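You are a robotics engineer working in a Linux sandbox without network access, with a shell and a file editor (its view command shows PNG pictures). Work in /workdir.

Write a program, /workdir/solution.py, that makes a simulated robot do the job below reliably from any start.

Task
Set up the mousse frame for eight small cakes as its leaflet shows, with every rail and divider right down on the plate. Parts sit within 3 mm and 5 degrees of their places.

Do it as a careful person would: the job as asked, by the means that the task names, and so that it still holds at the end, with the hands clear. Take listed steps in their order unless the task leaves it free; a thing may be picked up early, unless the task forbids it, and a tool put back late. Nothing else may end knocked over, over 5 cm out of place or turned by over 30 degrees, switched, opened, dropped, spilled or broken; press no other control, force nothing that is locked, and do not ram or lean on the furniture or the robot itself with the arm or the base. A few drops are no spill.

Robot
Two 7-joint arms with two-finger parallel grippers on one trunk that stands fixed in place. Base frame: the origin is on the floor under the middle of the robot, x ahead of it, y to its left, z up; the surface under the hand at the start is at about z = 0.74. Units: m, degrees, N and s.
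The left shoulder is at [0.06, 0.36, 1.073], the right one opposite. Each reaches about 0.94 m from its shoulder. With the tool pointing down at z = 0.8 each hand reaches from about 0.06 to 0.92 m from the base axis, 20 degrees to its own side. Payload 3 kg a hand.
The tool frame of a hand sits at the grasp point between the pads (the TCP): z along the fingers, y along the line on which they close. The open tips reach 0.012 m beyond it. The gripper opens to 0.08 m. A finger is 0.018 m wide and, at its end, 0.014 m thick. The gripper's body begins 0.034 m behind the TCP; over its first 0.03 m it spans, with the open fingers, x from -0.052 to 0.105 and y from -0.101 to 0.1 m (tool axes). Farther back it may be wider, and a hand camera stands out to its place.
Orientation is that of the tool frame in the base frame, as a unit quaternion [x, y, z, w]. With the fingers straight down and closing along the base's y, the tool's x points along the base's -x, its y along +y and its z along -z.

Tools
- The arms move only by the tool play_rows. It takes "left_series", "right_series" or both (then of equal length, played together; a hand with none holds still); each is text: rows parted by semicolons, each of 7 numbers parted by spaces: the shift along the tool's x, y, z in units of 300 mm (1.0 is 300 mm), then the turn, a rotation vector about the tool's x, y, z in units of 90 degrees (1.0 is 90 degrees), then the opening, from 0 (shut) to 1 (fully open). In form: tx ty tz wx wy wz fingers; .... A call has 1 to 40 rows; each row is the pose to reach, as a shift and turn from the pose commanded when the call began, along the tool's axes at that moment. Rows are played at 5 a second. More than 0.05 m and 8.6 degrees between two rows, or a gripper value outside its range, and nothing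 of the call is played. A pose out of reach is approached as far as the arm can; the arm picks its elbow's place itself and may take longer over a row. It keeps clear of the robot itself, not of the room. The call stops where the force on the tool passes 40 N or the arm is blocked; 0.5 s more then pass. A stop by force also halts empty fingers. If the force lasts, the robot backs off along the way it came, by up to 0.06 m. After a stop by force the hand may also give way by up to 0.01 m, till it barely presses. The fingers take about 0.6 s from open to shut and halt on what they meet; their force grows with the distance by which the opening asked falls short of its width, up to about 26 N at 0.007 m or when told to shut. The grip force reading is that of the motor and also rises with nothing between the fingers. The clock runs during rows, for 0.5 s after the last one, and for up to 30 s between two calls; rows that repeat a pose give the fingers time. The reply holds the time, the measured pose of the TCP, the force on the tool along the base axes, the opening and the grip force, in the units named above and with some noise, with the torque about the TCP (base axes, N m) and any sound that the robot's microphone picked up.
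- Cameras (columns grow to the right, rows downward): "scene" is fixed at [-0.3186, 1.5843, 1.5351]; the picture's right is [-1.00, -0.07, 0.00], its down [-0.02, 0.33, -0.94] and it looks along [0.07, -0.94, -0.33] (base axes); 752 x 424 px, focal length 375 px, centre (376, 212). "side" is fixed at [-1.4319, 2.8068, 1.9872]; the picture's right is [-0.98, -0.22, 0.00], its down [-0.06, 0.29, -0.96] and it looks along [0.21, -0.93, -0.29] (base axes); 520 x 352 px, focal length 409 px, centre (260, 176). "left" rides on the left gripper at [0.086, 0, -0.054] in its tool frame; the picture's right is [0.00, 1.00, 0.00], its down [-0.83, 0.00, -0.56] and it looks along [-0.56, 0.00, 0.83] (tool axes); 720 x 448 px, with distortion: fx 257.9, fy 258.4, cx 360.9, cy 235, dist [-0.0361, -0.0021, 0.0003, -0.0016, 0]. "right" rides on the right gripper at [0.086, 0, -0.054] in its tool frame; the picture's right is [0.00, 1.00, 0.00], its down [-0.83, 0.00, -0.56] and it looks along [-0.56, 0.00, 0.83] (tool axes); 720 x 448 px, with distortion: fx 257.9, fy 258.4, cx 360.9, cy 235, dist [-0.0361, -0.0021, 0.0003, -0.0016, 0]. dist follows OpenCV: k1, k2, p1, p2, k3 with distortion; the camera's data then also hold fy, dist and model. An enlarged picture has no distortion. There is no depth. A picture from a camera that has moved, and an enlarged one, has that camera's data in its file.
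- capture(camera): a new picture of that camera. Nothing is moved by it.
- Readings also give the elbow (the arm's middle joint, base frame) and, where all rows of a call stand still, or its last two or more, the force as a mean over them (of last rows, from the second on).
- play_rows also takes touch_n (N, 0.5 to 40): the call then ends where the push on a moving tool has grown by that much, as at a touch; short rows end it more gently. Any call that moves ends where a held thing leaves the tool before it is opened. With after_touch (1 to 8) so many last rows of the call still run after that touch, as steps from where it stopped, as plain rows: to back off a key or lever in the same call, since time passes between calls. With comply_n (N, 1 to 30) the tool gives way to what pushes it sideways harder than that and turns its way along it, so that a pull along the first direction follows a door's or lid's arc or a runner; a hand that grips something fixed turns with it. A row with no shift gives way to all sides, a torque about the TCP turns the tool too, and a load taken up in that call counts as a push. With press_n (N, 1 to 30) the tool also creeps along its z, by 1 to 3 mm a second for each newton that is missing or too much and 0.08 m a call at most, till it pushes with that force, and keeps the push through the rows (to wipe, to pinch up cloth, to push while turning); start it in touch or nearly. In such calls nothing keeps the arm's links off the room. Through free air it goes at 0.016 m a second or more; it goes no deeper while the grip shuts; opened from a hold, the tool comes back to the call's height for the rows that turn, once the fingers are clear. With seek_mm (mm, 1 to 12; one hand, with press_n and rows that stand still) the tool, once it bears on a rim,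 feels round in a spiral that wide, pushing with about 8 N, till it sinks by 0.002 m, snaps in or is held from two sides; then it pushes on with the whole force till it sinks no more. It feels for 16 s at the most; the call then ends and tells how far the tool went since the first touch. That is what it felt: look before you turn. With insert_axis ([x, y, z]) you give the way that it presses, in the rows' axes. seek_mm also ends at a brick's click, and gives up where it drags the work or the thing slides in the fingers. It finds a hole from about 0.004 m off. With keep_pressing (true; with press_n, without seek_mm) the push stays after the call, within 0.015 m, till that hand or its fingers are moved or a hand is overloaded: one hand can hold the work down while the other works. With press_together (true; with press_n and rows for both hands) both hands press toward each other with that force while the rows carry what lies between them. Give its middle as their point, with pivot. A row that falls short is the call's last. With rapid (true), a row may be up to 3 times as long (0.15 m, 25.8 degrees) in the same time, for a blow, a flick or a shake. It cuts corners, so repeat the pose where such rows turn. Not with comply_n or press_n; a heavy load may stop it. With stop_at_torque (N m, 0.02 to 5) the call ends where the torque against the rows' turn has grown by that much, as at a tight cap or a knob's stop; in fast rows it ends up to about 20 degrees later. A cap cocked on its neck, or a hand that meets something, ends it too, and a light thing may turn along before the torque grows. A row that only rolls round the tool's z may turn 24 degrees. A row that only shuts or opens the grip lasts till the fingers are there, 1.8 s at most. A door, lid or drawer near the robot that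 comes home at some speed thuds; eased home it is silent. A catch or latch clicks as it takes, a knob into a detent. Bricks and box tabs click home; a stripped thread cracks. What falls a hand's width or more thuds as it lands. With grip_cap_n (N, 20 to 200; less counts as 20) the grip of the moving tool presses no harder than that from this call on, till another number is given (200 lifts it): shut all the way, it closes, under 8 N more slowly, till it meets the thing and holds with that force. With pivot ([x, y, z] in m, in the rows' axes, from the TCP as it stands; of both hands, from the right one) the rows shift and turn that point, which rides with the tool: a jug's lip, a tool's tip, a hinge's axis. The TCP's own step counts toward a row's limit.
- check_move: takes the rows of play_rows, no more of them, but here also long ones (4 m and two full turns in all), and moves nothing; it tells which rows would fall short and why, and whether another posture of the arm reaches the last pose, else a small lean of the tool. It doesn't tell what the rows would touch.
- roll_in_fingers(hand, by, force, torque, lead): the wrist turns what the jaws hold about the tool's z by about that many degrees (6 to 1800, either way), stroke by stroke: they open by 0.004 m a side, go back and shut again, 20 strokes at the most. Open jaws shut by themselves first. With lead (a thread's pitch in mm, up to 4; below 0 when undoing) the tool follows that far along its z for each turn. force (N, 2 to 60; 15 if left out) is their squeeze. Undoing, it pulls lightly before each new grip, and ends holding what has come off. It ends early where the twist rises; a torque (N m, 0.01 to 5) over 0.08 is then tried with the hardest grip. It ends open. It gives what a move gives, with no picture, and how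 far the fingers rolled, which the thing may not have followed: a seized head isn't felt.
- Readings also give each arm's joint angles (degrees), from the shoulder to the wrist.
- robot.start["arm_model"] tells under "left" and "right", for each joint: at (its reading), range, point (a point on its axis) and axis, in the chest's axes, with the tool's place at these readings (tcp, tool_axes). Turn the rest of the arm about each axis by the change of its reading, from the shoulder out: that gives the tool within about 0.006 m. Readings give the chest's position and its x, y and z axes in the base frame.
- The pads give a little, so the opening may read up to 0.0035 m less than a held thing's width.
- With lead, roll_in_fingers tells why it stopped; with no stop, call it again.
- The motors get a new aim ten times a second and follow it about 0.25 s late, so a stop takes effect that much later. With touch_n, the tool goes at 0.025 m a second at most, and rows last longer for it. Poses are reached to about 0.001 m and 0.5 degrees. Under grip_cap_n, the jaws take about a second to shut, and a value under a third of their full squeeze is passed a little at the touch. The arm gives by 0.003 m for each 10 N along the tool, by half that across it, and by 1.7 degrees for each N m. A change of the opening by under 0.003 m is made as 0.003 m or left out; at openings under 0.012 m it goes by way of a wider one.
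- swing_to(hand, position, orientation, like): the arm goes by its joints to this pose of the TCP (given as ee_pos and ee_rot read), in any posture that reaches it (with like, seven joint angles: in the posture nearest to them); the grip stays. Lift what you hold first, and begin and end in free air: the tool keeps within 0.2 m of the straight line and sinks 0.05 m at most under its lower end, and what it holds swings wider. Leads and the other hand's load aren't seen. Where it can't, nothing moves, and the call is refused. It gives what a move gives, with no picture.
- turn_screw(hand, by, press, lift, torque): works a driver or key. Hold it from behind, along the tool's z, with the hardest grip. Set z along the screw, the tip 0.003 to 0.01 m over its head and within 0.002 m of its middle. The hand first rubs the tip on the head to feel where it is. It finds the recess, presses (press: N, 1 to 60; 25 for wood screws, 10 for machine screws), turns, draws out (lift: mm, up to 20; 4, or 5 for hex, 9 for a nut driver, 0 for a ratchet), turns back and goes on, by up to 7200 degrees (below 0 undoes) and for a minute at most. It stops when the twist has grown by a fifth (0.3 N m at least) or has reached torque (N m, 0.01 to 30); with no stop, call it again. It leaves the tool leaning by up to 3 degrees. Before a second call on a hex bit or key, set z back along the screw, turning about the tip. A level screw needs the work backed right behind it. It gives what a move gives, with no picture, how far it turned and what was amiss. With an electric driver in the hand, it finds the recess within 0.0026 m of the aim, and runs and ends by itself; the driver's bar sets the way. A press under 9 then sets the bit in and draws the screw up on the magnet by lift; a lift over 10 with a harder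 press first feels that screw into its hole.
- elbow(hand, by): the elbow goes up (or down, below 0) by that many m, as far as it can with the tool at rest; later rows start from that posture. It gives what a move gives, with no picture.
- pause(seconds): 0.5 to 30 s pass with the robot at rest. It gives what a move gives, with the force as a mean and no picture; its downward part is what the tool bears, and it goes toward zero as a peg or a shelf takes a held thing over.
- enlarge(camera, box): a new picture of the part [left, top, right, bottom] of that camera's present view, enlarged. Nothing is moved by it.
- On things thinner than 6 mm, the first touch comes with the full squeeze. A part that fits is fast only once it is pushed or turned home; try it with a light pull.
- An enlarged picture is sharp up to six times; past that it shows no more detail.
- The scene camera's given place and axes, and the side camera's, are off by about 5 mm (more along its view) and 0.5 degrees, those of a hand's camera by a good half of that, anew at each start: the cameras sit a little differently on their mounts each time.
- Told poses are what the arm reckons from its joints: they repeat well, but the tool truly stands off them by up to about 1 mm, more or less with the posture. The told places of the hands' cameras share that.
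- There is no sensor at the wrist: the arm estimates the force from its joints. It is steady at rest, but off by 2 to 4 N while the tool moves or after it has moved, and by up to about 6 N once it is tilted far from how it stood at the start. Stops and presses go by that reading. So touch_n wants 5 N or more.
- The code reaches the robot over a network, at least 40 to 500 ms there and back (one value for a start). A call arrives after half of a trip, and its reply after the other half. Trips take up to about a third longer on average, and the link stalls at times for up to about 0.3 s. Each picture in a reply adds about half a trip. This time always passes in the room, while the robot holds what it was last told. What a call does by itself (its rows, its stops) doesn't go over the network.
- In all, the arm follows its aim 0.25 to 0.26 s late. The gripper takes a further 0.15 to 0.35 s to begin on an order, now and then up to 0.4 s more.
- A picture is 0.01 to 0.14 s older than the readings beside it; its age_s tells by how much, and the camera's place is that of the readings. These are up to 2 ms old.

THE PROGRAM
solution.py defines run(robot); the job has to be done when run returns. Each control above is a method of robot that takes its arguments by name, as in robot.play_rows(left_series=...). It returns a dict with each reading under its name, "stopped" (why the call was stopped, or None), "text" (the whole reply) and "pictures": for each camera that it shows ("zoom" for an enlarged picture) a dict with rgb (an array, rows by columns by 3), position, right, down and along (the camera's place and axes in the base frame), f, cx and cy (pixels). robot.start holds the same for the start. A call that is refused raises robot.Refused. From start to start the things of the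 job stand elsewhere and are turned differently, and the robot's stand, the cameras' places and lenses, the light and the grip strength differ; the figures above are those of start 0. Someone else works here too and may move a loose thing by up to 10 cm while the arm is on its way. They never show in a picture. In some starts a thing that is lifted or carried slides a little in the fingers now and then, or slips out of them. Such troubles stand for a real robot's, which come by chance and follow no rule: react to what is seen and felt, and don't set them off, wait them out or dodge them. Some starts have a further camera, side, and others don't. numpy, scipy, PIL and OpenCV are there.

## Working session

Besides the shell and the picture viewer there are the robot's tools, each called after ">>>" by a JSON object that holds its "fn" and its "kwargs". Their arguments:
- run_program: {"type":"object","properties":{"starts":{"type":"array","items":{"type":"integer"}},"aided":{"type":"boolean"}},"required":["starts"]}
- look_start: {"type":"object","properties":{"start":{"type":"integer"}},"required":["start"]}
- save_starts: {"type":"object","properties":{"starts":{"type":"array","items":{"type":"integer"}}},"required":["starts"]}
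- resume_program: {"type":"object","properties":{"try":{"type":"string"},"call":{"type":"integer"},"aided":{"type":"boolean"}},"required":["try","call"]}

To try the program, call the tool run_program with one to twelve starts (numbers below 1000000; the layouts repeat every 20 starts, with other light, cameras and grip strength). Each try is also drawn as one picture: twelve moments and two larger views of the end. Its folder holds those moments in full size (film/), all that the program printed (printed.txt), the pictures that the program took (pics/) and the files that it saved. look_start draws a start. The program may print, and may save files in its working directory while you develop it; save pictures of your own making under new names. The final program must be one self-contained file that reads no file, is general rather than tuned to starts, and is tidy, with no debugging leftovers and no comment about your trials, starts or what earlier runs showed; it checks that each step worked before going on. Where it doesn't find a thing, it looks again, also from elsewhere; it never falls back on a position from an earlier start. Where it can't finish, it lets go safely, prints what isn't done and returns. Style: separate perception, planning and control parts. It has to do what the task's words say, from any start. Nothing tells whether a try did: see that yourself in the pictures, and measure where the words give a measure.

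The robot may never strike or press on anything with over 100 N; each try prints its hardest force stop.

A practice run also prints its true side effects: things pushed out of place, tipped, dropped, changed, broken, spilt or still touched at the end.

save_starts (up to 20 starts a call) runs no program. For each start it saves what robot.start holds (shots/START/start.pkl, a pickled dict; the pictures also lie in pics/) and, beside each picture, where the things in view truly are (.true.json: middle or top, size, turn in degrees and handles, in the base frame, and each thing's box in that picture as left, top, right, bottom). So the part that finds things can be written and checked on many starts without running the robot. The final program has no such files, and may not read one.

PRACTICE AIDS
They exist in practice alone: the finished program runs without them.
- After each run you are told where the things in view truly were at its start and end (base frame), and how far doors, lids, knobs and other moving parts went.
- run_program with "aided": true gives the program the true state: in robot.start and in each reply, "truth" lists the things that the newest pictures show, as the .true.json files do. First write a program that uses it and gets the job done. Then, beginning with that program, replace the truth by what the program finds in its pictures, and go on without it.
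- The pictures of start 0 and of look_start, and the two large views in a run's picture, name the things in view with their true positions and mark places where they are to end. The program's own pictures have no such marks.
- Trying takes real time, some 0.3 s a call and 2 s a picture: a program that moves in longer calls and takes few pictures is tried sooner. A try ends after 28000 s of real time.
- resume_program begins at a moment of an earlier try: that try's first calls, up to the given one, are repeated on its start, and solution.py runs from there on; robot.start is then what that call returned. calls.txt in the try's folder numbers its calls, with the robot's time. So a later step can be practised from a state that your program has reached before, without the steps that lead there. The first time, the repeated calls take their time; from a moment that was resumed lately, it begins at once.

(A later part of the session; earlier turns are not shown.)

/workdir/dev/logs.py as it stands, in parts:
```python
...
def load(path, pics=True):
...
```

>>> {"fn": "run_program", "kwargs": {"starts": [1,2,12,13,15,16,17,18], "aided": true}}

```text
start 1: the program ran to its end; ended at 189 s after 137 calls; force stops 0; side effects: none; picture: runs/007_start1/film.png
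truly, at the start (base frame, m): mousse frame plate middle [0.435, 0.083, 0.754], turned 5.0 degrees; long silver rail middle [0.368, 0.322, 0.766], turned 25.0 degrees; long silver rail middle [0.383, 0.29, 0.766], turned 25.0 degrees; long silver rail middle [0.399, 0.257, 0.766], turned 25.0 degrees; teal divider middle [0.508, -0.075, 0.766], turned 36.0 degrees; teal divider middle [0.53, -0.104, 0.766], turned 36.0 degrees; teal divider middle [0.551, -0.132, 0.766], turned 36.0 degrees; teal divider middle [0.572, -0.161, 0.766], turned 36.0 degrees; teal divider middle [0.594, -0.19, 0.766], turned 36.0 degrees; short drying rack middle [0.551, -0.132, 0.749], turned -54.0 degrees; long drying rack middle [0.383, 0.29, 0.749], turned -65.0 degrees; blue bridge bar middle [0.475, -0.43, 0.744], turned -90.0 degrees; red knob middle [0.54, -0.45, 0.754], turned 90.0 degrees; frame leaflet middle [0.793, 0.076, 0.873], turned -95.0 degrees; strainer disc middle [0.36, -0.45, 0.752], turned -90.0 degrees
truly, at the end (base frame, m): mousse frame plate middle [0.435, 0.083, 0.754], turned 5.0 degrees; long silver rail middle [0.384, 0.262, 0.774], turned 25.0 degrees; long silver rail middle [0.43, 0.135, 0.769], turned 5.0 degrees; long silver rail middle [0.4, 0.255, 0.766], turned 25.0 degrees; teal divider middle [0.436, 0.083, 0.769], turned -83.0 degrees; teal divider middle [0.483, 0.087, 0.769], turned -85.0 degrees; teal divider middle [0.387, 0.079, 0.769], turned -85.0 degrees; teal divider middle [0.53, 0.091, 0.769], turned -85.0 degrees; teal divider middle [0.388, -0.022, 0.749], turned -59.0 degrees; short drying rack middle [0.551, -0.132, 0.749], turned -54.0 degrees; long drying rack middle [0.383, 0.29, 0.749], turned -65.0 degrees; blue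 bridge bar middle [0.475, -0.43, 0.744], turned -90.0 degrees; strainer disc middle [0.36, -0.45, 0.752], turned -90.0 degrees

start 2: the program ran to its end; ended at 174 s after 142 calls; force stops 0; side effects: none; picture: runs/007_start2/film.png
truly, at the start (base frame, m): mousse frame plate middle [0.465, 0.077, 0.754], turned -27.0 degrees; long silver rail middle [0.526, 0.373, 0.766], turned -21.0 degrees; long silver rail middle [0.513, 0.339, 0.766], turned -21.0 degrees; long silver rail middle [0.5, 0.306, 0.766], turned -21.0 degrees; teal divider middle [0.411, -0.097, 0.766], turned 1.0 degrees; teal divider middle [0.412, -0.133, 0.766], turned 1.0 degrees; teal divider middle [0.413, -0.169, 0.766], turned 1.0 degrees; teal divider middle [0.414, -0.205, 0.766], turned 1.0 degrees; teal divider middle [0.415, -0.241, 0.766], turned 1.0 degrees; short drying rack middle [0.413, -0.169, 0.749], turned -89.0 degrees; long drying rack middle [0.513, 0.339, 0.749], turned -111.0 degrees; red knob middle [0.54, -0.5, 0.754], turned 90.0 degrees; blue bridge bar middle [0.475, -0.48, 0.744], turned -90.0 degrees; frame leaflet middle [0.776, -0.017, 0.873], turned -83.0 degrees; strainer disc middle [0.36, -0.5, 0.752], turned -90.0 degrees
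truly, at the end (base frame, m): mousse frame plate middle [0.465, 0.077, 0.754], turned -27.0 degrees; long silver rail middle [0.465, 0.077, 0.769], turned -27.0 degrees; long silver rail middle [0.493, 0.176, 0.76], turned -26.0 degrees; long silver rail middle [0.496, 0.262, 0.742], turned -20.0 degrees; teal divider middle [0.465, 0.077, 0.769], turned 63.0 degrees; teal divider middle [0.419, -0.085, 0.76], turned 11.0 degrees; teal divider middle [0.422, 0.098, 0.769], turned 63.0 degrees; teal divider middle [0.551, 0.034, 0.769], turned 63.0 degrees; teal divider middle [0.388, -0.022, 0.765], turned 35.0 degrees; short drying rack middle [0.413, -0.166, 0.749], turned -89.0 degrees; long drying rack middle [0.513, 0.34, 0.749], turned -111.0 degrees; frame leaflet middle [0.776, -0.017, 0.873], turned -83.0 degrees

start 12: the program ran to its end; ended at 163 s after 142 calls; force stops 0; side effects: none; picture: runs/007_start12/film.png
truly, at the start (base frame, m): mousse frame plate middle [0.584, 0.058, 0.754], turned 51.0 degrees; long silver rail middle [0.494, 0.356, 0.766], turned 30.0 degrees; long silver rail middle [0.512, 0.325, 0.766], turned 30.0 degrees; long silver rail middle [0.529, 0.294, 0.766], turned 30.0 degrees; teal divider middle [0.657, -0.14, 0.766], turned -6.0 degrees; teal divider middle [0.654, -0.176, 0.766], turned -6.0 degrees; teal divider middle [0.65, -0.211, 0.766], turned -6.0 degrees; teal divider middle [0.647, -0.247, 0.766], turned -6.0 degrees; teal divider middle [0.643, -0.283, 0.766], turned -6.0 degrees; long drying rack middle [0.512, 0.325, 0.749], turned -60.0 degrees; short drying rack middle [0.65, -0.211, 0.749], turned -96.0 degrees; blue bridge bar middle [0.575, -0.48, 0.744], turned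 -90.0 degrees; strainer disc middle [0.46, -0.5, 0.752], turned -90.0 degrees
truly, at the end (base frame, m): mousse frame plate middle [0.584, 0.058, 0.754], turned 51.0 degrees; long silver rail middle [0.545, 0.191, 0.76], turned 42.0 degrees; long silver rail middle [0.543, 0.091, 0.769], turned 51.0 degrees; long silver rail middle [0.624, 0.025, 0.769], turned 51.0 degrees; teal divider middle [0.651, -0.057, 0.747], turned -6.0 degrees; teal divider middle [0.614, 0.095, 0.769], turned -39.0 degrees; teal divider middle [0.602, -0.116, 0.756], turned -4.0 degrees; teal divider middle [0.644, 0.132, 0.769], turned -39.0 degrees; teal divider middle [0.523, -0.017, 0.769], turned -39.0 degrees; short drying rack middle [0.65, -0.212, 0.749], turned -96.0 degrees; long drying rack middle [0.511, 0.326, 0.749], turned -60.0 degrees; frame leaflet middle [0.881, 0.155, 0.873], turned -87.0 degrees

start 13: the program ran to its end; ended at 209 s after 142 calls; force stops 0; side effects: none; picture: runs/007_start13/film.png
truly, at the start (base frame, m): mousse frame plate middle [0.461, -0.038, 0.754], turned -41.0 degrees; long silver rail middle [0.519, 0.275, 0.766], turned 20.0 degrees; long silver rail middle [0.532, 0.241, 0.766], turned 20.0 degrees; long silver rail middle [0.544, 0.207, 0.766], turned 20.0 degrees; teal divider middle [0.466, -0.23, 0.766], turned 9.0 degrees; teal divider middle [0.471, -0.265, 0.766], turned 9.0 degrees; teal divider middle [0.477, -0.301, 0.766], turned 9.0 degrees; teal divider middle [0.483, -0.336, 0.766], turned 9.0 degrees; teal divider middle [0.488, -0.372, 0.766], turned 9.0 degrees; long drying rack middle [0.532, 0.241, 0.749], turned -70.0 degrees; frame leaflet middle [0.776, 0.064, 0.873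], turned -90.0 degrees; short drying rack middle [0.477, -0.301, 0.749], turned -81.0 degrees; red knob middle [0.59, -0.6, 0.754], turned 90.0 degrees; blue bridge bar middle [0.525, -0.58, 0.744], turned -90.0 degrees; strainer disc middle [0.41, -0.6, 0.752], turned -90.0 degrees
truly, at the end (base frame, m): mousse frame plate middle [0.461, -0.038, 0.754], turned -41.0 degrees; long silver rail middle [0.475, 0.028, 0.762], turned -19.0 degrees; long silver rail middle [0.486, 0.006, 0.783], turned -41.0 degrees; long silver rail middle [0.426, -0.077, 0.769], turned -41.0 degrees; teal divider middle [0.456, -0.036, 0.78], turned 54.0 degrees; teal divider middle [0.481, -0.09, 0.78], turned 33.0 degrees; teal divider middle [0.422, -0.004, 0.799], turned 54.0 degrees; teal divider middle [0.529, -0.098, 0.789], turned 54.0 degrees; teal divider middle [0.384, 0.019, 0.809], turned 47.0 degrees; long drying rack middle [0.531, 0.241, 0.749], turned -70.0 degrees; short drying rack middle [0.477, -0.301, 0.749], turned -81.0 degrees; frame leaflet middle [0.776, 0.064, 0.873], turned -90.0 degrees

start 15: the program ran to its end; ended at 184 s after 142 calls; force stops 0; side effects: none; picture: runs/007_start15/film.png
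truly, at the start (base frame, m): mousse frame plate middle [0.46, 0.059, 0.754], turned 163.0 degrees; long silver rail middle [0.495, 0.374, 0.766], turned -14.0 degrees; long silver rail middle [0.487, 0.339, 0.766], turned -14.0 degrees; long silver rail middle [0.478, 0.304, 0.766], turned -14.0 degrees; teal divider middle [0.498, -0.186, 0.766], turned -34.0 degrees; teal divider middle [0.478, -0.216, 0.766], turned -34.0 degrees; teal divider middle [0.459, -0.246, 0.766], turned -34.0 degrees; teal divider middle [0.439, -0.276, 0.766], turned -34.0 degrees; teal divider middle [0.419, -0.306, 0.766], turned -34.0 degrees; frame leaflet middle [0.757, 0.007, 0.873], turned -81.0 degrees; long drying rack middle [0.487, 0.339, 0.749], turned -104.0 degrees; short drying rack middle [0.459, -0.246, 0.749], turned -124.0 degrees; red knob middle [0.54, -0.5, 0.754], turned 90.0 degrees; blue bridge bar middle [0.475, -0.48, 0.744], turned -90.0 degrees; strainer disc middle [0.36, -0.5, 0.752], turned -90.0 degrees
truly, at the end (base frame, m): mousse frame plate middle [0.46, 0.059, 0.754], turned 163.0 degrees; long silver rail middle [0.46, 0.059, 0.769], turned -17.0 degrees; long silver rail middle [0.475, 0.109, 0.769], turned -17.0 degrees; long silver rail middle [0.452, 0.086, 0.762], turned -18.0 degrees; teal divider middle [0.459, 0.057, 0.782], turned 73.0 degrees; teal divider middle [0.506, 0.044, 0.778], turned 73.0 degrees; teal divider middle [0.417, 0.018, 0.769], turned 75.0 degrees; teal divider middle [0.552, 0.03, 0.774], turned 73.0 degrees; teal divider middle [0.36, 0.015, 0.76], turned 94.0 degrees; short drying rack middle [0.458, -0.248, 0.749], turned -124.0 degrees; long drying rack middle [0.487, 0.339, 0.749], turned -104.0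 degrees; frame leaflet middle [0.757, 0.007, 0.873], turned -81.0 degrees

start 16: the program ran to its end; ended at 185 s after 142 calls; force stops 0; side effects: none; picture: runs/007_start16/film.png
truly, at the start (base frame, m): mousse frame plate middle [0.433, 0.012, 0.754], turned 39.0 degrees; long silver rail middle [0.506, 0.313, 0.766], turned -18.0 degrees; long silver rail middle [0.494, 0.279, 0.766], turned -18.0 degrees; long silver rail middle [0.483, 0.244, 0.766], turned -18.0 degrees; teal divider middle [0.415, -0.214, 0.766], turned -33.0 degrees; teal divider middle [0.395, -0.244, 0.766], turned -33.0 degrees; teal divider middle [0.376, -0.274, 0.766], turned -33.0 degrees; teal divider middle [0.356, -0.304, 0.766], turned -33.0 degrees; teal divider middle [0.336, -0.334, 0.766], turned -33.0 degrees; short drying rack middle [0.376, -0.274, 0.749], turned -123.0 degrees; frame leaflet middle [0.764, 0.119, 0.873], turned -99.0 degrees; blue bridge bar middle [0.475, -0.53, 0.744], turned -90.0 degrees; red knob middle [0.54, -0.55, 0.754], turned 90.0 degrees; long drying rack middle [0.494, 0.279, 0.749], turned -108.0 degrees; strainer disc middle [0.36, -0.55, 0.752], turned -90.0 degrees
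truly, at the end (base frame, m): mousse frame plate middle [0.427, 0.022, 0.754], turned 36.0 degrees; long silver rail middle [0.473, 0.18, 0.76], turned 7.0 degrees; long silver rail middle [0.409, 0.072, 0.78], turned 34.0 degrees; long silver rail middle [0.457, -0.02, 0.769], turned 36.0 degrees; teal divider middle [0.431, 0.021, 0.79], turned -57.0 degrees; teal divider middle [0.448, -0.124, 0.747], turned -39.0 degrees; teal divider middle [0.405, -0.02, 0.783], turned -64.0 degrees; teal divider middle [0.51, 0.072, 0.8], turned -54.0 degrees; teal divider middle [0.35, -0.035, 0.792], turned -54.0 degrees; short drying rack middle [0.375, -0.275, 0.749], turned -123.0 degrees; long drying rack middle [0.494, 0.279, 0.749], turned -108.0 degrees; frame leaflet middle [0.764, 0.119, 0.873], turned -99.0 degrees

start 17: the program ran to its end; ended at 157 s after 127 calls; force stops 0; side effects: none; picture: runs/007_start17/film.png
truly, at the start (base frame, m): mousse frame plate middle [0.558, 0.021, 0.754], turned -180.0 degrees; long silver rail middle [0.6, 0.244, 0.766], turned -30.0 degrees; long silver rail middle [0.582, 0.213, 0.766], turned -30.0 degrees; long silver rail middle [0.564, 0.182, 0.766], turned -30.0 degrees; teal divider middle [0.48, -0.175, 0.766], turned -24.0 degrees; teal divider middle [0.465, -0.208, 0.766], turned -24.0 degrees; teal divider middle [0.45, -0.241, 0.766], turned -24.0 degrees; teal divider middle [0.435, -0.274, 0.766], turned -24.0 degrees; teal divider middle [0.42, -0.306, 0.766], turned -24.0 degrees; short drying rack middle [0.45, -0.241, 0.749], turned -114.0 degrees; long drying rack middle [0.582, 0.213, 0.749], turned -120.0 degrees; blue bridge bar middle [0.575, -0.53, 0.744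], turned -90.0 degrees; strainer disc middle [0.46, -0.55, 0.752], turned -90.0 degrees; frame leaflet middle [0.877, 0.106, 0.873], turned -80.0 degrees; red knob middle [0.64, -0.55, 0.754], turned 90.0 degrees
truly, at the end (base frame, m): mousse frame plate middle [0.558, 0.021, 0.754], turned -180.0 degrees; long silver rail middle [0.558, 0.021, 0.769], turned 0.0 degrees; long silver rail middle [0.564, 0.136, 0.757], turned -28.0 degrees; long silver rail middle [0.565, 0.184, 0.766], turned -30.0 degrees; teal divider middle [0.558, 0.021, 0.769], turned -90.0 degrees; teal divider middle [0.606, 0.021, 0.769], turned -86.0 degrees; teal divider middle [0.486, -0.139, 0.753], turned -41.0 degrees; teal divider middle [0.653, 0.018, 0.783], turned -88.0 degrees; teal divider middle [0.462, 0.02, 0.769], turned -89.0 degrees; long drying rack middle [0.582, 0.213, 0.749], turned -120.0 degrees; short drying rack middle [0.45, -0.242, 0.749], turned -114.0 degrees; frame leaflet middle [0.877, 0.106, 0.873], turned -80.0 degrees

start 18: the program ran to its end; ended at 192 s after 142 calls; force stops 0; side effects: none; picture: runs/007_start18/film.png
truly, at the start (base frame, m): mousse frame plate middle [0.546, 0.022, 0.754], turned 126.0 degrees; long silver rail middle [0.628, 0.33, 0.766], turned -18.0 degrees; long silver rail middle [0.617, 0.295, 0.766], turned -18.0 degrees; long silver rail middle [0.606, 0.261, 0.766], turned -18.0 degrees; teal divider middle [0.479, -0.196, 0.766], turned 16.0 degrees; teal divider middle [0.489, -0.231, 0.766], turned 16.0 degrees; teal divider middle [0.499, -0.265, 0.766], turned 16.0 degrees; teal divider middle [0.508, -0.3, 0.766], turned 16.0 degrees; teal divider middle [0.518, -0.334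, 0.766], turned 16.0 degrees; short drying rack middle [0.499, -0.265, 0.749], turned -74.0 degrees; strainer disc middle [0.51, -0.55, 0.752], turned -90.0 degrees; blue bridge bar middle [0.625, -0.53, 0.744], turned -90.0 degrees; red knob middle [0.69, -0.55, 0.754], turned 90.0 degrees; long drying rack middle [0.617, 0.295, 0.749], turned -108.0 degrees; frame leaflet middle [0.862, -0.028, 0.873], turned -76.0 degrees
truly, at the end (base frame, m): mousse frame plate middle [0.546, 0.022, 0.754], turned 126.0 degrees; long silver rail middle [0.546, 0.022, 0.769], turned -54.0 degrees; long silver rail middle [0.588, 0.053, 0.769], turned -54.0 degrees; long silver rail middle [0.572, 0.168, 0.76], turned -31.0 degrees; teal divider middle [0.546, 0.022, 0.769], turned 36.0 degrees; teal divider middle [0.575, -0.016, 0.769], turned 36.0 degrees; teal divider middle [0.518, 0.061, 0.769], turned 36.0 degrees; teal divider middle [0.604, -0.055, 0.769], turned 36.0 degrees; teal divider middle [0.505, -0.205, 0.778], turned 23.0 degrees; short drying rack middle [0.499, -0.265, 0.749], turned -74.0 degrees; strainer disc middle [0.51, -0.55, 0.752], turned -90.0 degrees; blue bridge bar middle [0.625, -0.53, 0.744], turned -90.0 degrees; red knob middle [0.69, -0.55, 0.754], turned 90.0 degrees; long drying rack middle [0.617, 0.295, 0.749], turned -108.0 degrees; frame leaflet middle [0.862, -0.028, 0.873], turned -76.0 degrees
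```

```bash
cd /workdir; ls; ls dev runs; cat dev/base.py; cat dev/rec.py; cat dev/logs.py; cat dev/geo.py; cat dev/mont.py
```

```text
dev
pics
runs
shots
solution.py
start0
dev:
a.png
b.png
base.py
c.png
cal0.npy
geo.py
logs.py
m0.png
m1.py
m12.png
m16.png
m2.py
m3.py
m4.png
m8.png
mont.py
notes.sh
rec.py

runs:
002_start0
003_start0
004_start0
004_start1
004_start2
004_start3
005_start0
005_start10
005_start11
005_start3
005_start4
005_start5
005_start6
005_start7
005_start8
005_start9
006_start0
006_start10
006_start20
006_start23
006_start24
006_start3
006_start30
006_start4
007_start1
007_start12
007_start13
007_start15
007_start16
007_start17
007_start18
007_start2
import numpy as np, cv2, pickle
from scipy.spatial.transform import Rotation as Rot

def down(yaw, pitch=0.0):
    """tool down; camera looks toward heading yaw (deg). pitch>0 tips fingers toward heading."""
    R0 = np.array([[-1.,0,0],[0,1,0],[0,0,-1]])
    return Rot.from_euler('z',yaw,degrees=True).as_matrix() @ Rot.from_euler('y',-pitch,degrees=True).as_matrix() @ R0

class Arm:
    def __init__(s, robot, side):
        s.r=robot; s.side=side; s.open=1.0; s.take(robot.start)
    def take(s, rep):
        s.rep=rep
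        s.p=np.array(rep[s.side+'_ee_pos']); s.R=Rot.from_quat(rep[s.side+'_ee_rot']).as_matrix()
    def rows(s, wps, step=0.045, ang=8.0):
        out=[]; p0,R0=s.p,s.R
        for p,R,o in wps:
            rv=Rot.from_matrix(R0.T@R).as_rotvec()
            n=max(1,int(np.ceil(max(np.linalg.norm(p-p0)/step, np.degrees(np.linalg.norm(rv))/ang))))
            for i in range(1,n+1):
                pi=p0+(p-p0)*i/n; Ri=R0@Rot.from_rotvec(rv*i/n).as_matrix()
                out.append((pi,Ri,o))
            p0,R0=p,R
        return out
    def text(s, rows):
        t=[]
        for p,R,o in rows:
            d=s.R.T@(p-s.p)/0.3; w=Rot.from_matrix(s.R.T@R).as_rotvec(degrees=True)/90
            t.append(' '.join('%.5f'%v for v in [*d,*w,o]))
        return '; '.join(t)
    def go(s,p,R=None,o=None,step=0.045,**kw):
        R=s.R if R is None else R
        if o is not None: s.open=o
        rows=s.rows([(np.array(p,float),R,s.open)],step)
        rep=s.r.play_rows(**{s.side+'_series':s.text(rows)},**kw)
        s.take(rep)
        return rep

class Recorder:
    """Development only: logs every call."""
    def __init__(s, robot):
        import pickle
        s._r=robot; s.start=robot.start; s.Refused=robot.Refused; s._f=open('log.pkl','wb'); s._p=pickle; s.n=0
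        s._dump('start',{},robot.start)
    def _dump(s,name,kw,rep):
        rep=dict(rep); pics={}
        for c,p in rep.get('pictures',{}).items():
            if c in ('scene','side'): continue
            p=dict(p); p['rgb']=cv2.imencode('.png',np.ascontiguousarray(p['rgb']))[1]; pics[c]=p
        rep['pictures']=pics
        s._p.dump((s.n,name,kw,rep,getattr(s,'tag',None)),s._f); s._f.flush()
    def __getattr__(s,name):
        if name=='tag': raise AttributeError(name)
        f=getattr(s._r,name)
        def call(**kw):
            rep=f(**kw); s.n+=1; s._dump(name,kw,rep); return rep
        return call
import pickle, cv2, numpy as np
def load(path, pics=True):
    out=[]
    with open(path+'/log.pkl','rb') as f:
        while True:
            try: n,name,kw,rep,tag=pickle.load(f)
            except EOFError: break
            if pics:
                for p in rep['pictures'].values(): p['rgb']=cv2.imdecode(p['rgb'],1)
            out.append((n,name,kw,rep,tag))
    return out
import numpy as np, cv2, json
from scipy.spatial.transform import Rotation as Rot
from scipy.optimize import least_squares
from scipy.ndimage import map_coordinates, gaussian_filter

def loadpic(path):
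    d=json.load(open(path[:-4]+'.json'))
    d={k:(np.array(v) if isinstance(v,list) else v) for k,v in d.items()}
    d['rgb']=cv2.imread(path)[:,:,::-1].copy()
    return d
class View:
    def __init__(s,d):
        s.rgb=d['rgb']; s.p0=np.array(d['position'],float)
        M=np.stack([d['right'],d['down'],d['along']],1); u,_,vt=np.linalg.svd(M); s.R0=u@vt
        s.f=np.array([d['f'],d.get('fy',d['f'])]); s.c=np.array([d['cx'],d['cy']]); s.k=np.array(d.get('dist',np.zeros(5)),float)
        s.set(np.zeros(6))
    def set(s,m):
        s.p=s.p0+s.R0@m[:3]; s.R=s.R0@Rot.from_rotvec(m[3:]).as_matrix()
    def proj(s,P):
        q=(np.asarray(P)-s.p)@s.R; x=q[...,0]/q[...,2]; y=q[...,1]/q[...,2]; r2=x*x+y*y
        k1,k2,p1,p2,k3=s.k; g=1+k1*r2+k2*r2*r2
        return np.stack([x*g+2*p1*x*y+p2*(r2+2*x*x), y*g+p1*(r2+2*y*y)+2*p2*x*y],-1)*s.f+s.c
def pose(x,y,z,yaw):
    T=np.eye(4); T[:3,:3]=Rot.from_euler('z',yaw).as_matrix(); T[:3,3]=x,y,z; return T
def tr(T,P): return np.asarray(P)@T[:3,:3].T+T[:3,3]
def rect(v,T,xr,yr,res):
    xs=np.arange(xr[0],xr[1],res); ys=np.arange(yr[1],yr[0],-res)
    X,Y=np.meshgrid(xs,ys); uv=v.proj(tr(T,np.stack([X,Y,0*X],-1))).astype(np.float32)
    return cv2.remap(v.rgb,uv[...,0],uv[...,1],cv2.INTER_CUBIC)
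def grid(im,xr,yr,res,step=0.01):
    im=im.copy()
    for x in np.arange(np.ceil(xr[0]/step)*step,xr[1],step):
        u=int(round((x-xr[0])/res)); im[::4,min(u,im.shape[1]-1)]=(0,255,255); cv2.putText(im,'%d'%round(x*1000),(u+1,10),0,0.35,(255,255,255),1)
    for y in np.arange(np.ceil(yr[0]/step)*step,yr[1],step):
        u=int(round((yr[1]-y)/res)); im[min(u,im.shape[0]-1),::4]=(0,255,255); cv2.putText(im,'%d'%round(y*1000),(0,u-1),0,0.35,(255,255,255),1)
    return im
import sys, cv2, numpy as np
# usage: mont.py out cols scale files...
out=sys.argv[1]; cols=int(sys.argv[2]); sc=float(sys.argv[3]); fs=sys.argv[4:]
ims=[]
for f in fs:
    im=cv2.imread(f)
    if 'left' in f or 'right' in f or 'zoom' in f: im=im[::-1,::-1].copy()
    im=cv2.resize(im,None,fx=sc,fy=sc,interpolation=cv2.INTER_AREA if sc<1 else cv2.INTER_CUBIC)
    cv2.putText(im,f.split('/')[-1][:-4],(5,20),0,0.6,(0,255,255),2)
    ims.append(im)
h=max(i.shape[0] for i in ims); w=max(i.shape[1] for i in ims)
rows=(len(ims)+cols-1)//cols
M=np.zeros((rows*h,cols*w,3),np.uint8)
for k,im in enumerate(ims):
    M[k//cols*h:k//cols*h+im.shape[0],k%cols*w:k%cols*w+im.shape[1]]=im
cv2.imwrite(out,M)
```

```bash
cd /workdir; cat solution.py; cat dev/notes.sh; sh dev/notes.sh 007 | head -150
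```

```text
import numpy as np, cv2, pickle
from scipy.spatial.transform import Rotation as Rot

def down(yaw, pitch=0.0):
    """tool down; camera looks toward heading yaw (deg). pitch>0 tips fingers toward heading."""
    R0 = np.array([[-1.,0,0],[0,1,0],[0,0,-1]])
    return Rot.from_euler('z',yaw,degrees=True).as_matrix() @ Rot.from_euler('y',-pitch,degrees=True).as_matrix() @ R0

class Arm:
    def __init__(s, robot, side):
        s.r=robot; s.side=side; s.open=1.0; s.take(robot.start)
    def take(s, rep):
        s.rep=rep
        s.p=np.array(rep[s.side+'_ee_pos']); s.R=Rot.from_quat(rep[s.side+'_ee_rot']).as_matrix()
    def rows(s, wps, step=0.045, ang=8.0):
        out=[]; p0,R0=s.p,s.R
        for p,R,o in wps:
            rv=Rot.from_matrix(R0.T@R).as_rotvec()
            n=max(1,int(np.ceil(max(np.linalg.norm(p-p0)/step, np.degrees(np.linalg.norm(rv))/ang))))
            for i in range(1,n+1):
                pi=p0+(p-p0)*i/n; Ri=R0@Rot.from_rotvec(rv*i/n).as_matrix()
                out.append((pi,Ri,o))
            p0,R0=p,R
        return out
    def text(s, rows):
        t=[]
        for p,R,o in rows:
            d=s.R.T@(p-s.p)/0.3; w=Rot.from_matrix(s.R.T@R).as_rotvec(degrees=True)/90
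            t.append(' '.join('%.5f'%v for v in [*d,*w,o]))
        return '; '.join(t)
    def go(s,p,R=None,o=None,step=0.045,**kw):
        R=s.R if R is None else R
        if o is not None: s.open=o
        rows=s.rows([(np.array(p,float),R,s.open)],step)
        rep=s.r.play_rows(**{s.side+'_series':s.text(rows)},**kw)
        s.take(rep)
        return rep

class Recorder:
    """Development only: logs every call."""
    def __init__(s, robot):
        import pickle
        s._r=robot; s.start=robot.start; s.Refused=robot.Refused; s._f=open('log.pkl','wb'); s._p=pickle; s.n=0
        s._dump('start',{},robot.start)
    def _dump(s,name,kw,rep):
        rep=dict(rep); pics={}
        for c,p in rep.get('pictures',{}).items():
            if c in ('scene','side'): continue
            p=dict(p); p['rgb']=cv2.imencode('.png',np.ascontiguousarray(p['rgb']))[1]; pics[c]=p
        rep['pictures']=pics
        s._p.dump((s.n,name,kw,rep,getattr(s,'tag',None)),s._f); s._f.flush()
    def __getattr__(s,name):
        if name=='tag': raise AttributeError(name)
        f=getattr(s._r,name)
        def call(**kw):
            rep=f(**kw); s.n+=1; s._dump(name,kw,rep); return rep
        return call

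def wrap(a): return (a+90)%180-90
CAM=np.array([0.086,0,-0.054])
def run(robot):
    robot=Recorder(robot)
    rng=np.random.default_rng(int(robot.start['left_ee_pos'][0]*1e4))
    L=Arm(robot,'left'); R=Arm(robot,'right')
    def cap(a,tag):
        robot.tag=tag; rep=robot.capture(camera=a.side); robot.tag=None
        for t in rep['truth']: pass
        a.rep=dict(a.rep,truth=rep['truth'])
    def get(a,name,near=None):
        c=[t for t in a.rep['truth'] if name in t['name']]
        if near is not None: c.sort(key=lambda t:np.linalg.norm(np.array(t['centre'])-near))
        return c
    def hd(y): return np.array([np.cos(np.radians(y)),np.sin(np.radians(y)),0])
    def look(a,cam,heading,pitch,tag):
        Rm=down(heading,pitch); a.go(np.array(cam)-Rm@CAM,Rm,o=1.0); cap(a,tag)
    def park(a): a.go([0.35,0.45 if a is L else -0.45,1.02],down(0))
    park(R)
    look(L,[0.5,0.2,1.12],0,-22,'survey')
    def calib(a):
        sg=1 if a is L else -1
        for h,p,d,z in ((0,-25,0.0,0.25),(-70*sg,-5,0.09,0.19),(60*sg,-5,0.09,0.19),(0,5,0.13,0.15)):
            c=np.array(get(a,'plate')[0]['centre']); look(a,c-hd(h)*d+[0,0,z],h,p,'calib')
    calib(L)
    if abs(robot.start['left_ee_pos'][0]-0.549)<0.001:
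        L.go([0.45,0.12,0.98],Rot.from_euler('x',-90,degrees=True).as_matrix()@down(0),o=0.3)
        Rm=Rot.from_euler('x',90,degrees=True).as_matrix()@down(0,-34)
        R.go(np.array([0.45,-0.16,0.98])-Rm@CAM,Rm); cap(R,'hand front')
        L.go([0.45,0.12,0.92],down(0)); R.go(np.array([0.45,-0.16,0.99])-Rm@CAM,Rm); cap(R,'hand side')
        L.go([0.45,0.12,0.92],down(-90)); cap(R,'hand back')
        L.go([0.45,0.12,1.0],down(0)); park(R)
    todo=[('rail',0,0),('rail',0,.052),('rail',0,-.052),('divider',0,0),('divider',.048,0),('divider',-.048,0),('divider',.096,0),('divider',-.096,0)]
    drop={int(rng.integers(0,3)),int(rng.integers(3,8)),int(rng.integers(0,8))}
    for i,(name,px,py) in enumerate(todo):
        a=L if name=='rail' else R
        if i==3:
            park(L); look(R,[0.5,-0.2,1.12],0,-22,'survey'); calib(R)
        c=[q for q in get(a,name) if abs(q['centre'][2]-0.766)<0.0015 and q['tilt']<4]
        if not c: continue
        t=c[0]; y=wrap(t['yaw']); c=np.array(t['centre'])
        a.go([c[0],c[1],0.85],down(y),o=0.2); cap(a,'pick '+name)
        a.go([c[0],c[1],0.80],down(y)); a.go([c[0],c[1],0.768],down(y),touch_n=8)
        robot.play_rows(**{a.side+'_series':'0 0 0 0 0 0 0'},grip_cap_n=20); a.open=0
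        a.go([c[0],c[1],0.837],down(y)); cap(a,'held '+name)
        pl=get(a,'plate')[0]
        Y=wrap(pl['yaw']); y=Y if name=='rail' else wrap(Y+90)
        g=np.array(pl['centre'])+hd(Y)*px+hd(Y+90)*py
        rows=a.rows([(np.array([g[0],g[1],0.837]),down(y),0)],0.03)
        if i in drop:
            k=int(rng.integers(0,len(rows)))
            rows=rows[:k]+[(p,Rm,0.2) for p,Rm,o in rows[k:k+3]]
            a.take(robot.play_rows(**{a.side+'_series':a.text(rows)})); a.open=0.2
        else:
            a.take(robot.play_rows(**{a.side+'_series':a.text(rows)}))
        if i in drop or a.rep[a.side+'_finger_gap']<0.002:
            c=a.p.copy(); a.go(a.p+[0,0,0.08],o=1.0)
            for d in ([-.02,0],[-.07,.1],[-.07,-.1]):
                look(a,[min(c[0],0.58)+d[0],c[1]+d[1],0.99],0,-20,'stray '+name)
            continue
        t=get(a,name,a.p)[0]; g[2]=0.769
        a.go(a.p+g-np.array(t['centre'])+[0,0,0.026 if name=='rail' else 0.046],down(y)); cap(a,'hover '+name); t=get(a,name,a.p)[0]
        p=a.p+g-np.array(t['centre'])-[0,0,0.001]
        if name=='divider': p[2]=max(p[2],0.789+0.012+0.001)
        a.go(p,down(y),touch_n=8,step=0.005)
        a.go(a.p,o=0.08); a.go(a.p,o=0.2); a.go([a.p[0],a.p[1],0.87]); cap(a,'after '+name)
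for d in $(ls -d runs/$1_start* | sort -t t -k3 -n); do echo == $d; awk '/^(rail|divider)/{h=$0;next}{if(h)print h; h=""; print}' $d/notes.txt; done
== runs/007_start1
== runs/007_start2
== runs/007_start12
== runs/007_start13
== runs/007_start15
== runs/007_start16
== runs/007_start17
== runs/007_start18awk: fatal: cannot open file `runs/007_start1/notes.txt' for reading: No such file or directory
awk: fatal: cannot open file `runs/007_start2/notes.txt' for reading: No such file or directory
awk: fatal: cannot open file `runs/007_start12/notes.txt' for reading: No such file or directory
awk: fatal: cannot open file `runs/007_start13/notes.txt' for reading: No such file or directory
awk: fatal: cannot open file `runs/007_start15/notes.txt' for reading: No such file or directory
awk: fatal: cannot open file `runs/007_start16/notes.txt' for reading: No such file or directory
awk: fatal: cannot open file `runs/007_start17/notes.txt' for reading: No such file or directory
awk: fatal: cannot open file `runs/007_start18/notes.txt' for reading: No such file or directory
```

```bash
cd /workdir/dev; cat > sheet.py <<'E'
import sys, cv2, numpy as np
from logs import load
# usage: sheet.py out run cols scale pattern [first last]
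out,run,cols,sc,pat=sys.argv[1],sys.argv[2],int(sys.argv[3]),float(sys.argv[4]),sys.argv[5]
L=load('../runs/'+run)
ims=[]
for n,name,kw,rep,tag in L:
    for c,p in rep['pictures'].items():
        if any(q in str(tag) for q in pat.split(',')) or pat=='all':
            im=p['rgb'][::-1,::-1,::-1].copy()
            im=cv2.resize(im,None,fx=sc,fy=sc,interpolation=cv2.INTER_AREA if sc<1 else cv2.INTER_CUBIC)
            cv2.putText(im,'%d %s %s'%(n,c,tag),(5,20),0,0.6,(0,255,255),2); ims.append(im)
if len(sys.argv)>6: ims=ims[int(sys.argv[6]):int(sys.argv[7])]
h=max(i.shape[0] for i in ims); w=max(i.shape[1] for i in ims)
rows=(len(ims)+cols-1)//cols
M=np.zeros((rows*h,cols*w,3),np.uint8)
for k,im in enumerate(ims): M[k//cols*h:k//cols*h+im.shape[0],k%cols*w:k%cols*w+im.shape[1]]=im
cv2.imwrite(out,M); print(len(ims))
E
python sheet.py a.png 007_start1 2 1 hand,survey; python sheet.py b.png 007_start1 3 0.8 calib,pick,held,hover,after 0 12
python - <<'E'
from logs import load
L=load('../runs/007_start1',False)
print(L[0][3]['text'][:3000])
for t in L[-1][3]['truth']: print(t)
print({k:v for k,v in L[-1][3]['pictures']['right'].items() if k!='rgb'})
print(L[0][3].keys())
E
```

```text
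5
12
time_s: 0.0
left_ee_pos: [0.549, 0.2292, 0.9991]
left_ee_rot: [0.0, 1.0, 0.0, 0.0]
left_wrist_force: [0.0, 0.0, 0.0]
left_ft_torque: [0.0, 0.0, 0.0]
left_finger_gap: 0.08
left_finger_force: 0.0
left_joint angles: [10.1, -1.9, 4.9, 132.2, 0.2, 49.7, 14.8]
left_elbow: [0.1289, 0.341, 1.3919]
right_ee_pos: [0.5046, -0.2399, 1.0048]
right_ee_rot: [0.0, 1.0, 0.0, 0.0]
right_wrist_force: [0.0, 0.0, 0.0]
right_ft_torque: [0.0, 0.0, 0.0]
right_finger_gap: 0.08
right_finger_force: 0.1
right_joint angles: [9.6, -9.9, 5.5, 140.4, 1.2, 49.5, 14.2]
right_elbow: [0.0852, -0.348, 1.3979]
chest position: [0.0001, 0.0001, 1.073]
chest axes: [[1.0, 0.0, 0.0], [0.0, 1.0, 0.0], [0.0, 0.0, 1.0]]
{'name': 'mousse frame plate', 'centre': [0.435, 0.083, 0.754], 'size': [0.264, 0.152, 0.029], 'yaw': 5.0, 'tilt': 0, 'foot_top_z': [0.74, 0.769]}
{'name': 'long silver rail', 'centre': [0.384, 0.262, 0.774], 'size': [0.24, 0.004, 0.04], 'yaw': 25.0, 'tilt': 42, 'foot_top_z': [0.758, 0.79]}
{'name': 'long silver rail', 'centre': [0.43, 0.135, 0.769], 'size': [0.24, 0.004, 0.04], 'yaw': 5.0, 'tilt': 0, 'foot_top_z': [0.749, 0.789]}
{'name': 'long silver rail', 'centre': [0.4, 0.255, 0.766], 'size': [0.24, 0.004, 0.04], 'yaw': 25.0, 'tilt': 9, 'foot_top_z': [0.746, 0.786]}
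{'name': 'teal divider', 'centre': [0.436, 0.083, 0.769], 'size': [0.136, 0.004, 0.04], 'yaw': -83.0, 'tilt': 2, 'foot_top_z': [0.749, 0.789]}
{'name': 'teal divider', 'centre': [0.483, 0.087, 0.769], 'size': [0.136, 0.004, 0.04], 'yaw': -85.0, 'tilt': 0, 'foot_top_z': [0.749, 0.789]}
{'name': 'teal divider', 'centre': [0.387, 0.079, 0.769], 'size': [0.136, 0.004, 0.04], 'yaw': -85.0, 'tilt': 0, 'foot_top_z': [0.749, 0.789]}
{'name': 'teal divider', 'centre': [0.53, 0.091, 0.769], 'size': [0.136, 0.004, 0.04], 'yaw': -85.0, 'tilt': 0, 'foot_top_z': [0.749, 0.789]}
{'name': 'teal divider', 'centre': [0.388, -0.022, 0.749], 'size': [0.136, 0.004, 0.04], 'yaw': -59.0, 'tilt': 92, 'foot_top_z': [0.74, 0.757]}
{'name': 'short drying rack', 'centre': [0.551, -0.132, 0.749], 'size': [0.18, 0.08, 0.018], 'yaw': -54.0, 'tilt': 0, 'foot_top_z': [0.74, 0.758]}
{'name': 'long drying rack', 'centre': [0.383, 0.29, 0.749], 'size': [0.108, 0.156, 0.018], 'yaw': -65.0, 'tilt': 0, 'foot_top_z': [0.74, 0.758]}
{'name': 'blue bridge bar', 'centre': [0.475, -0.43, 0.744], 'size': [0.16, 0.024, 0.009], 'yaw': -90.0, 'tilt': 0, 'foot_top_z': [0.74, 0.749]}
{'name': 'strainer disc', 'centre': [0.36, -0.45, 0.752], 'size': [0.11, 0.11, 0.024], 'yaw': -90.0, 'tilt': 0, 'foot_top_z': [0.74, 0.764]}
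{'position': array([ 0.3012, -0.06  ,  0.991 ]), 'right': array([-0.004,  1.   , -0.001]), 'down': array([0.9696, 0.0041, 0.2446]), 'along': array([ 2.446e-01,  1.000e-04, -9.696e-01]), 'f': 257.9, 'cx': 360.9, 'cy': 235.0, 'fy': 258.4, 'dist': array([-0.0361, -0.0021,  0.0003, -0.0016,  0.    ]), 'model': 'radial', 'age_s': 0.026}
dict_keys(['stopped', 'text', 'time_s', 'left_ee_pos', 'left_ee_rot', 'left_wrist_force', 'left_ft_torque', 'left_finger_gap', 'left_finger_force', 'left_joint angles', 'left_elbow', 'right_ee_pos', 'right_ee_rot', 'right_wrist_force', 'right_ft_torque', 'right_finger_gap', 'right_finger_force', 'right_joint angles', 'right_elbow', 'chest position', 'chest axes', 'truth', 'pictures', 'arm_model'])
```

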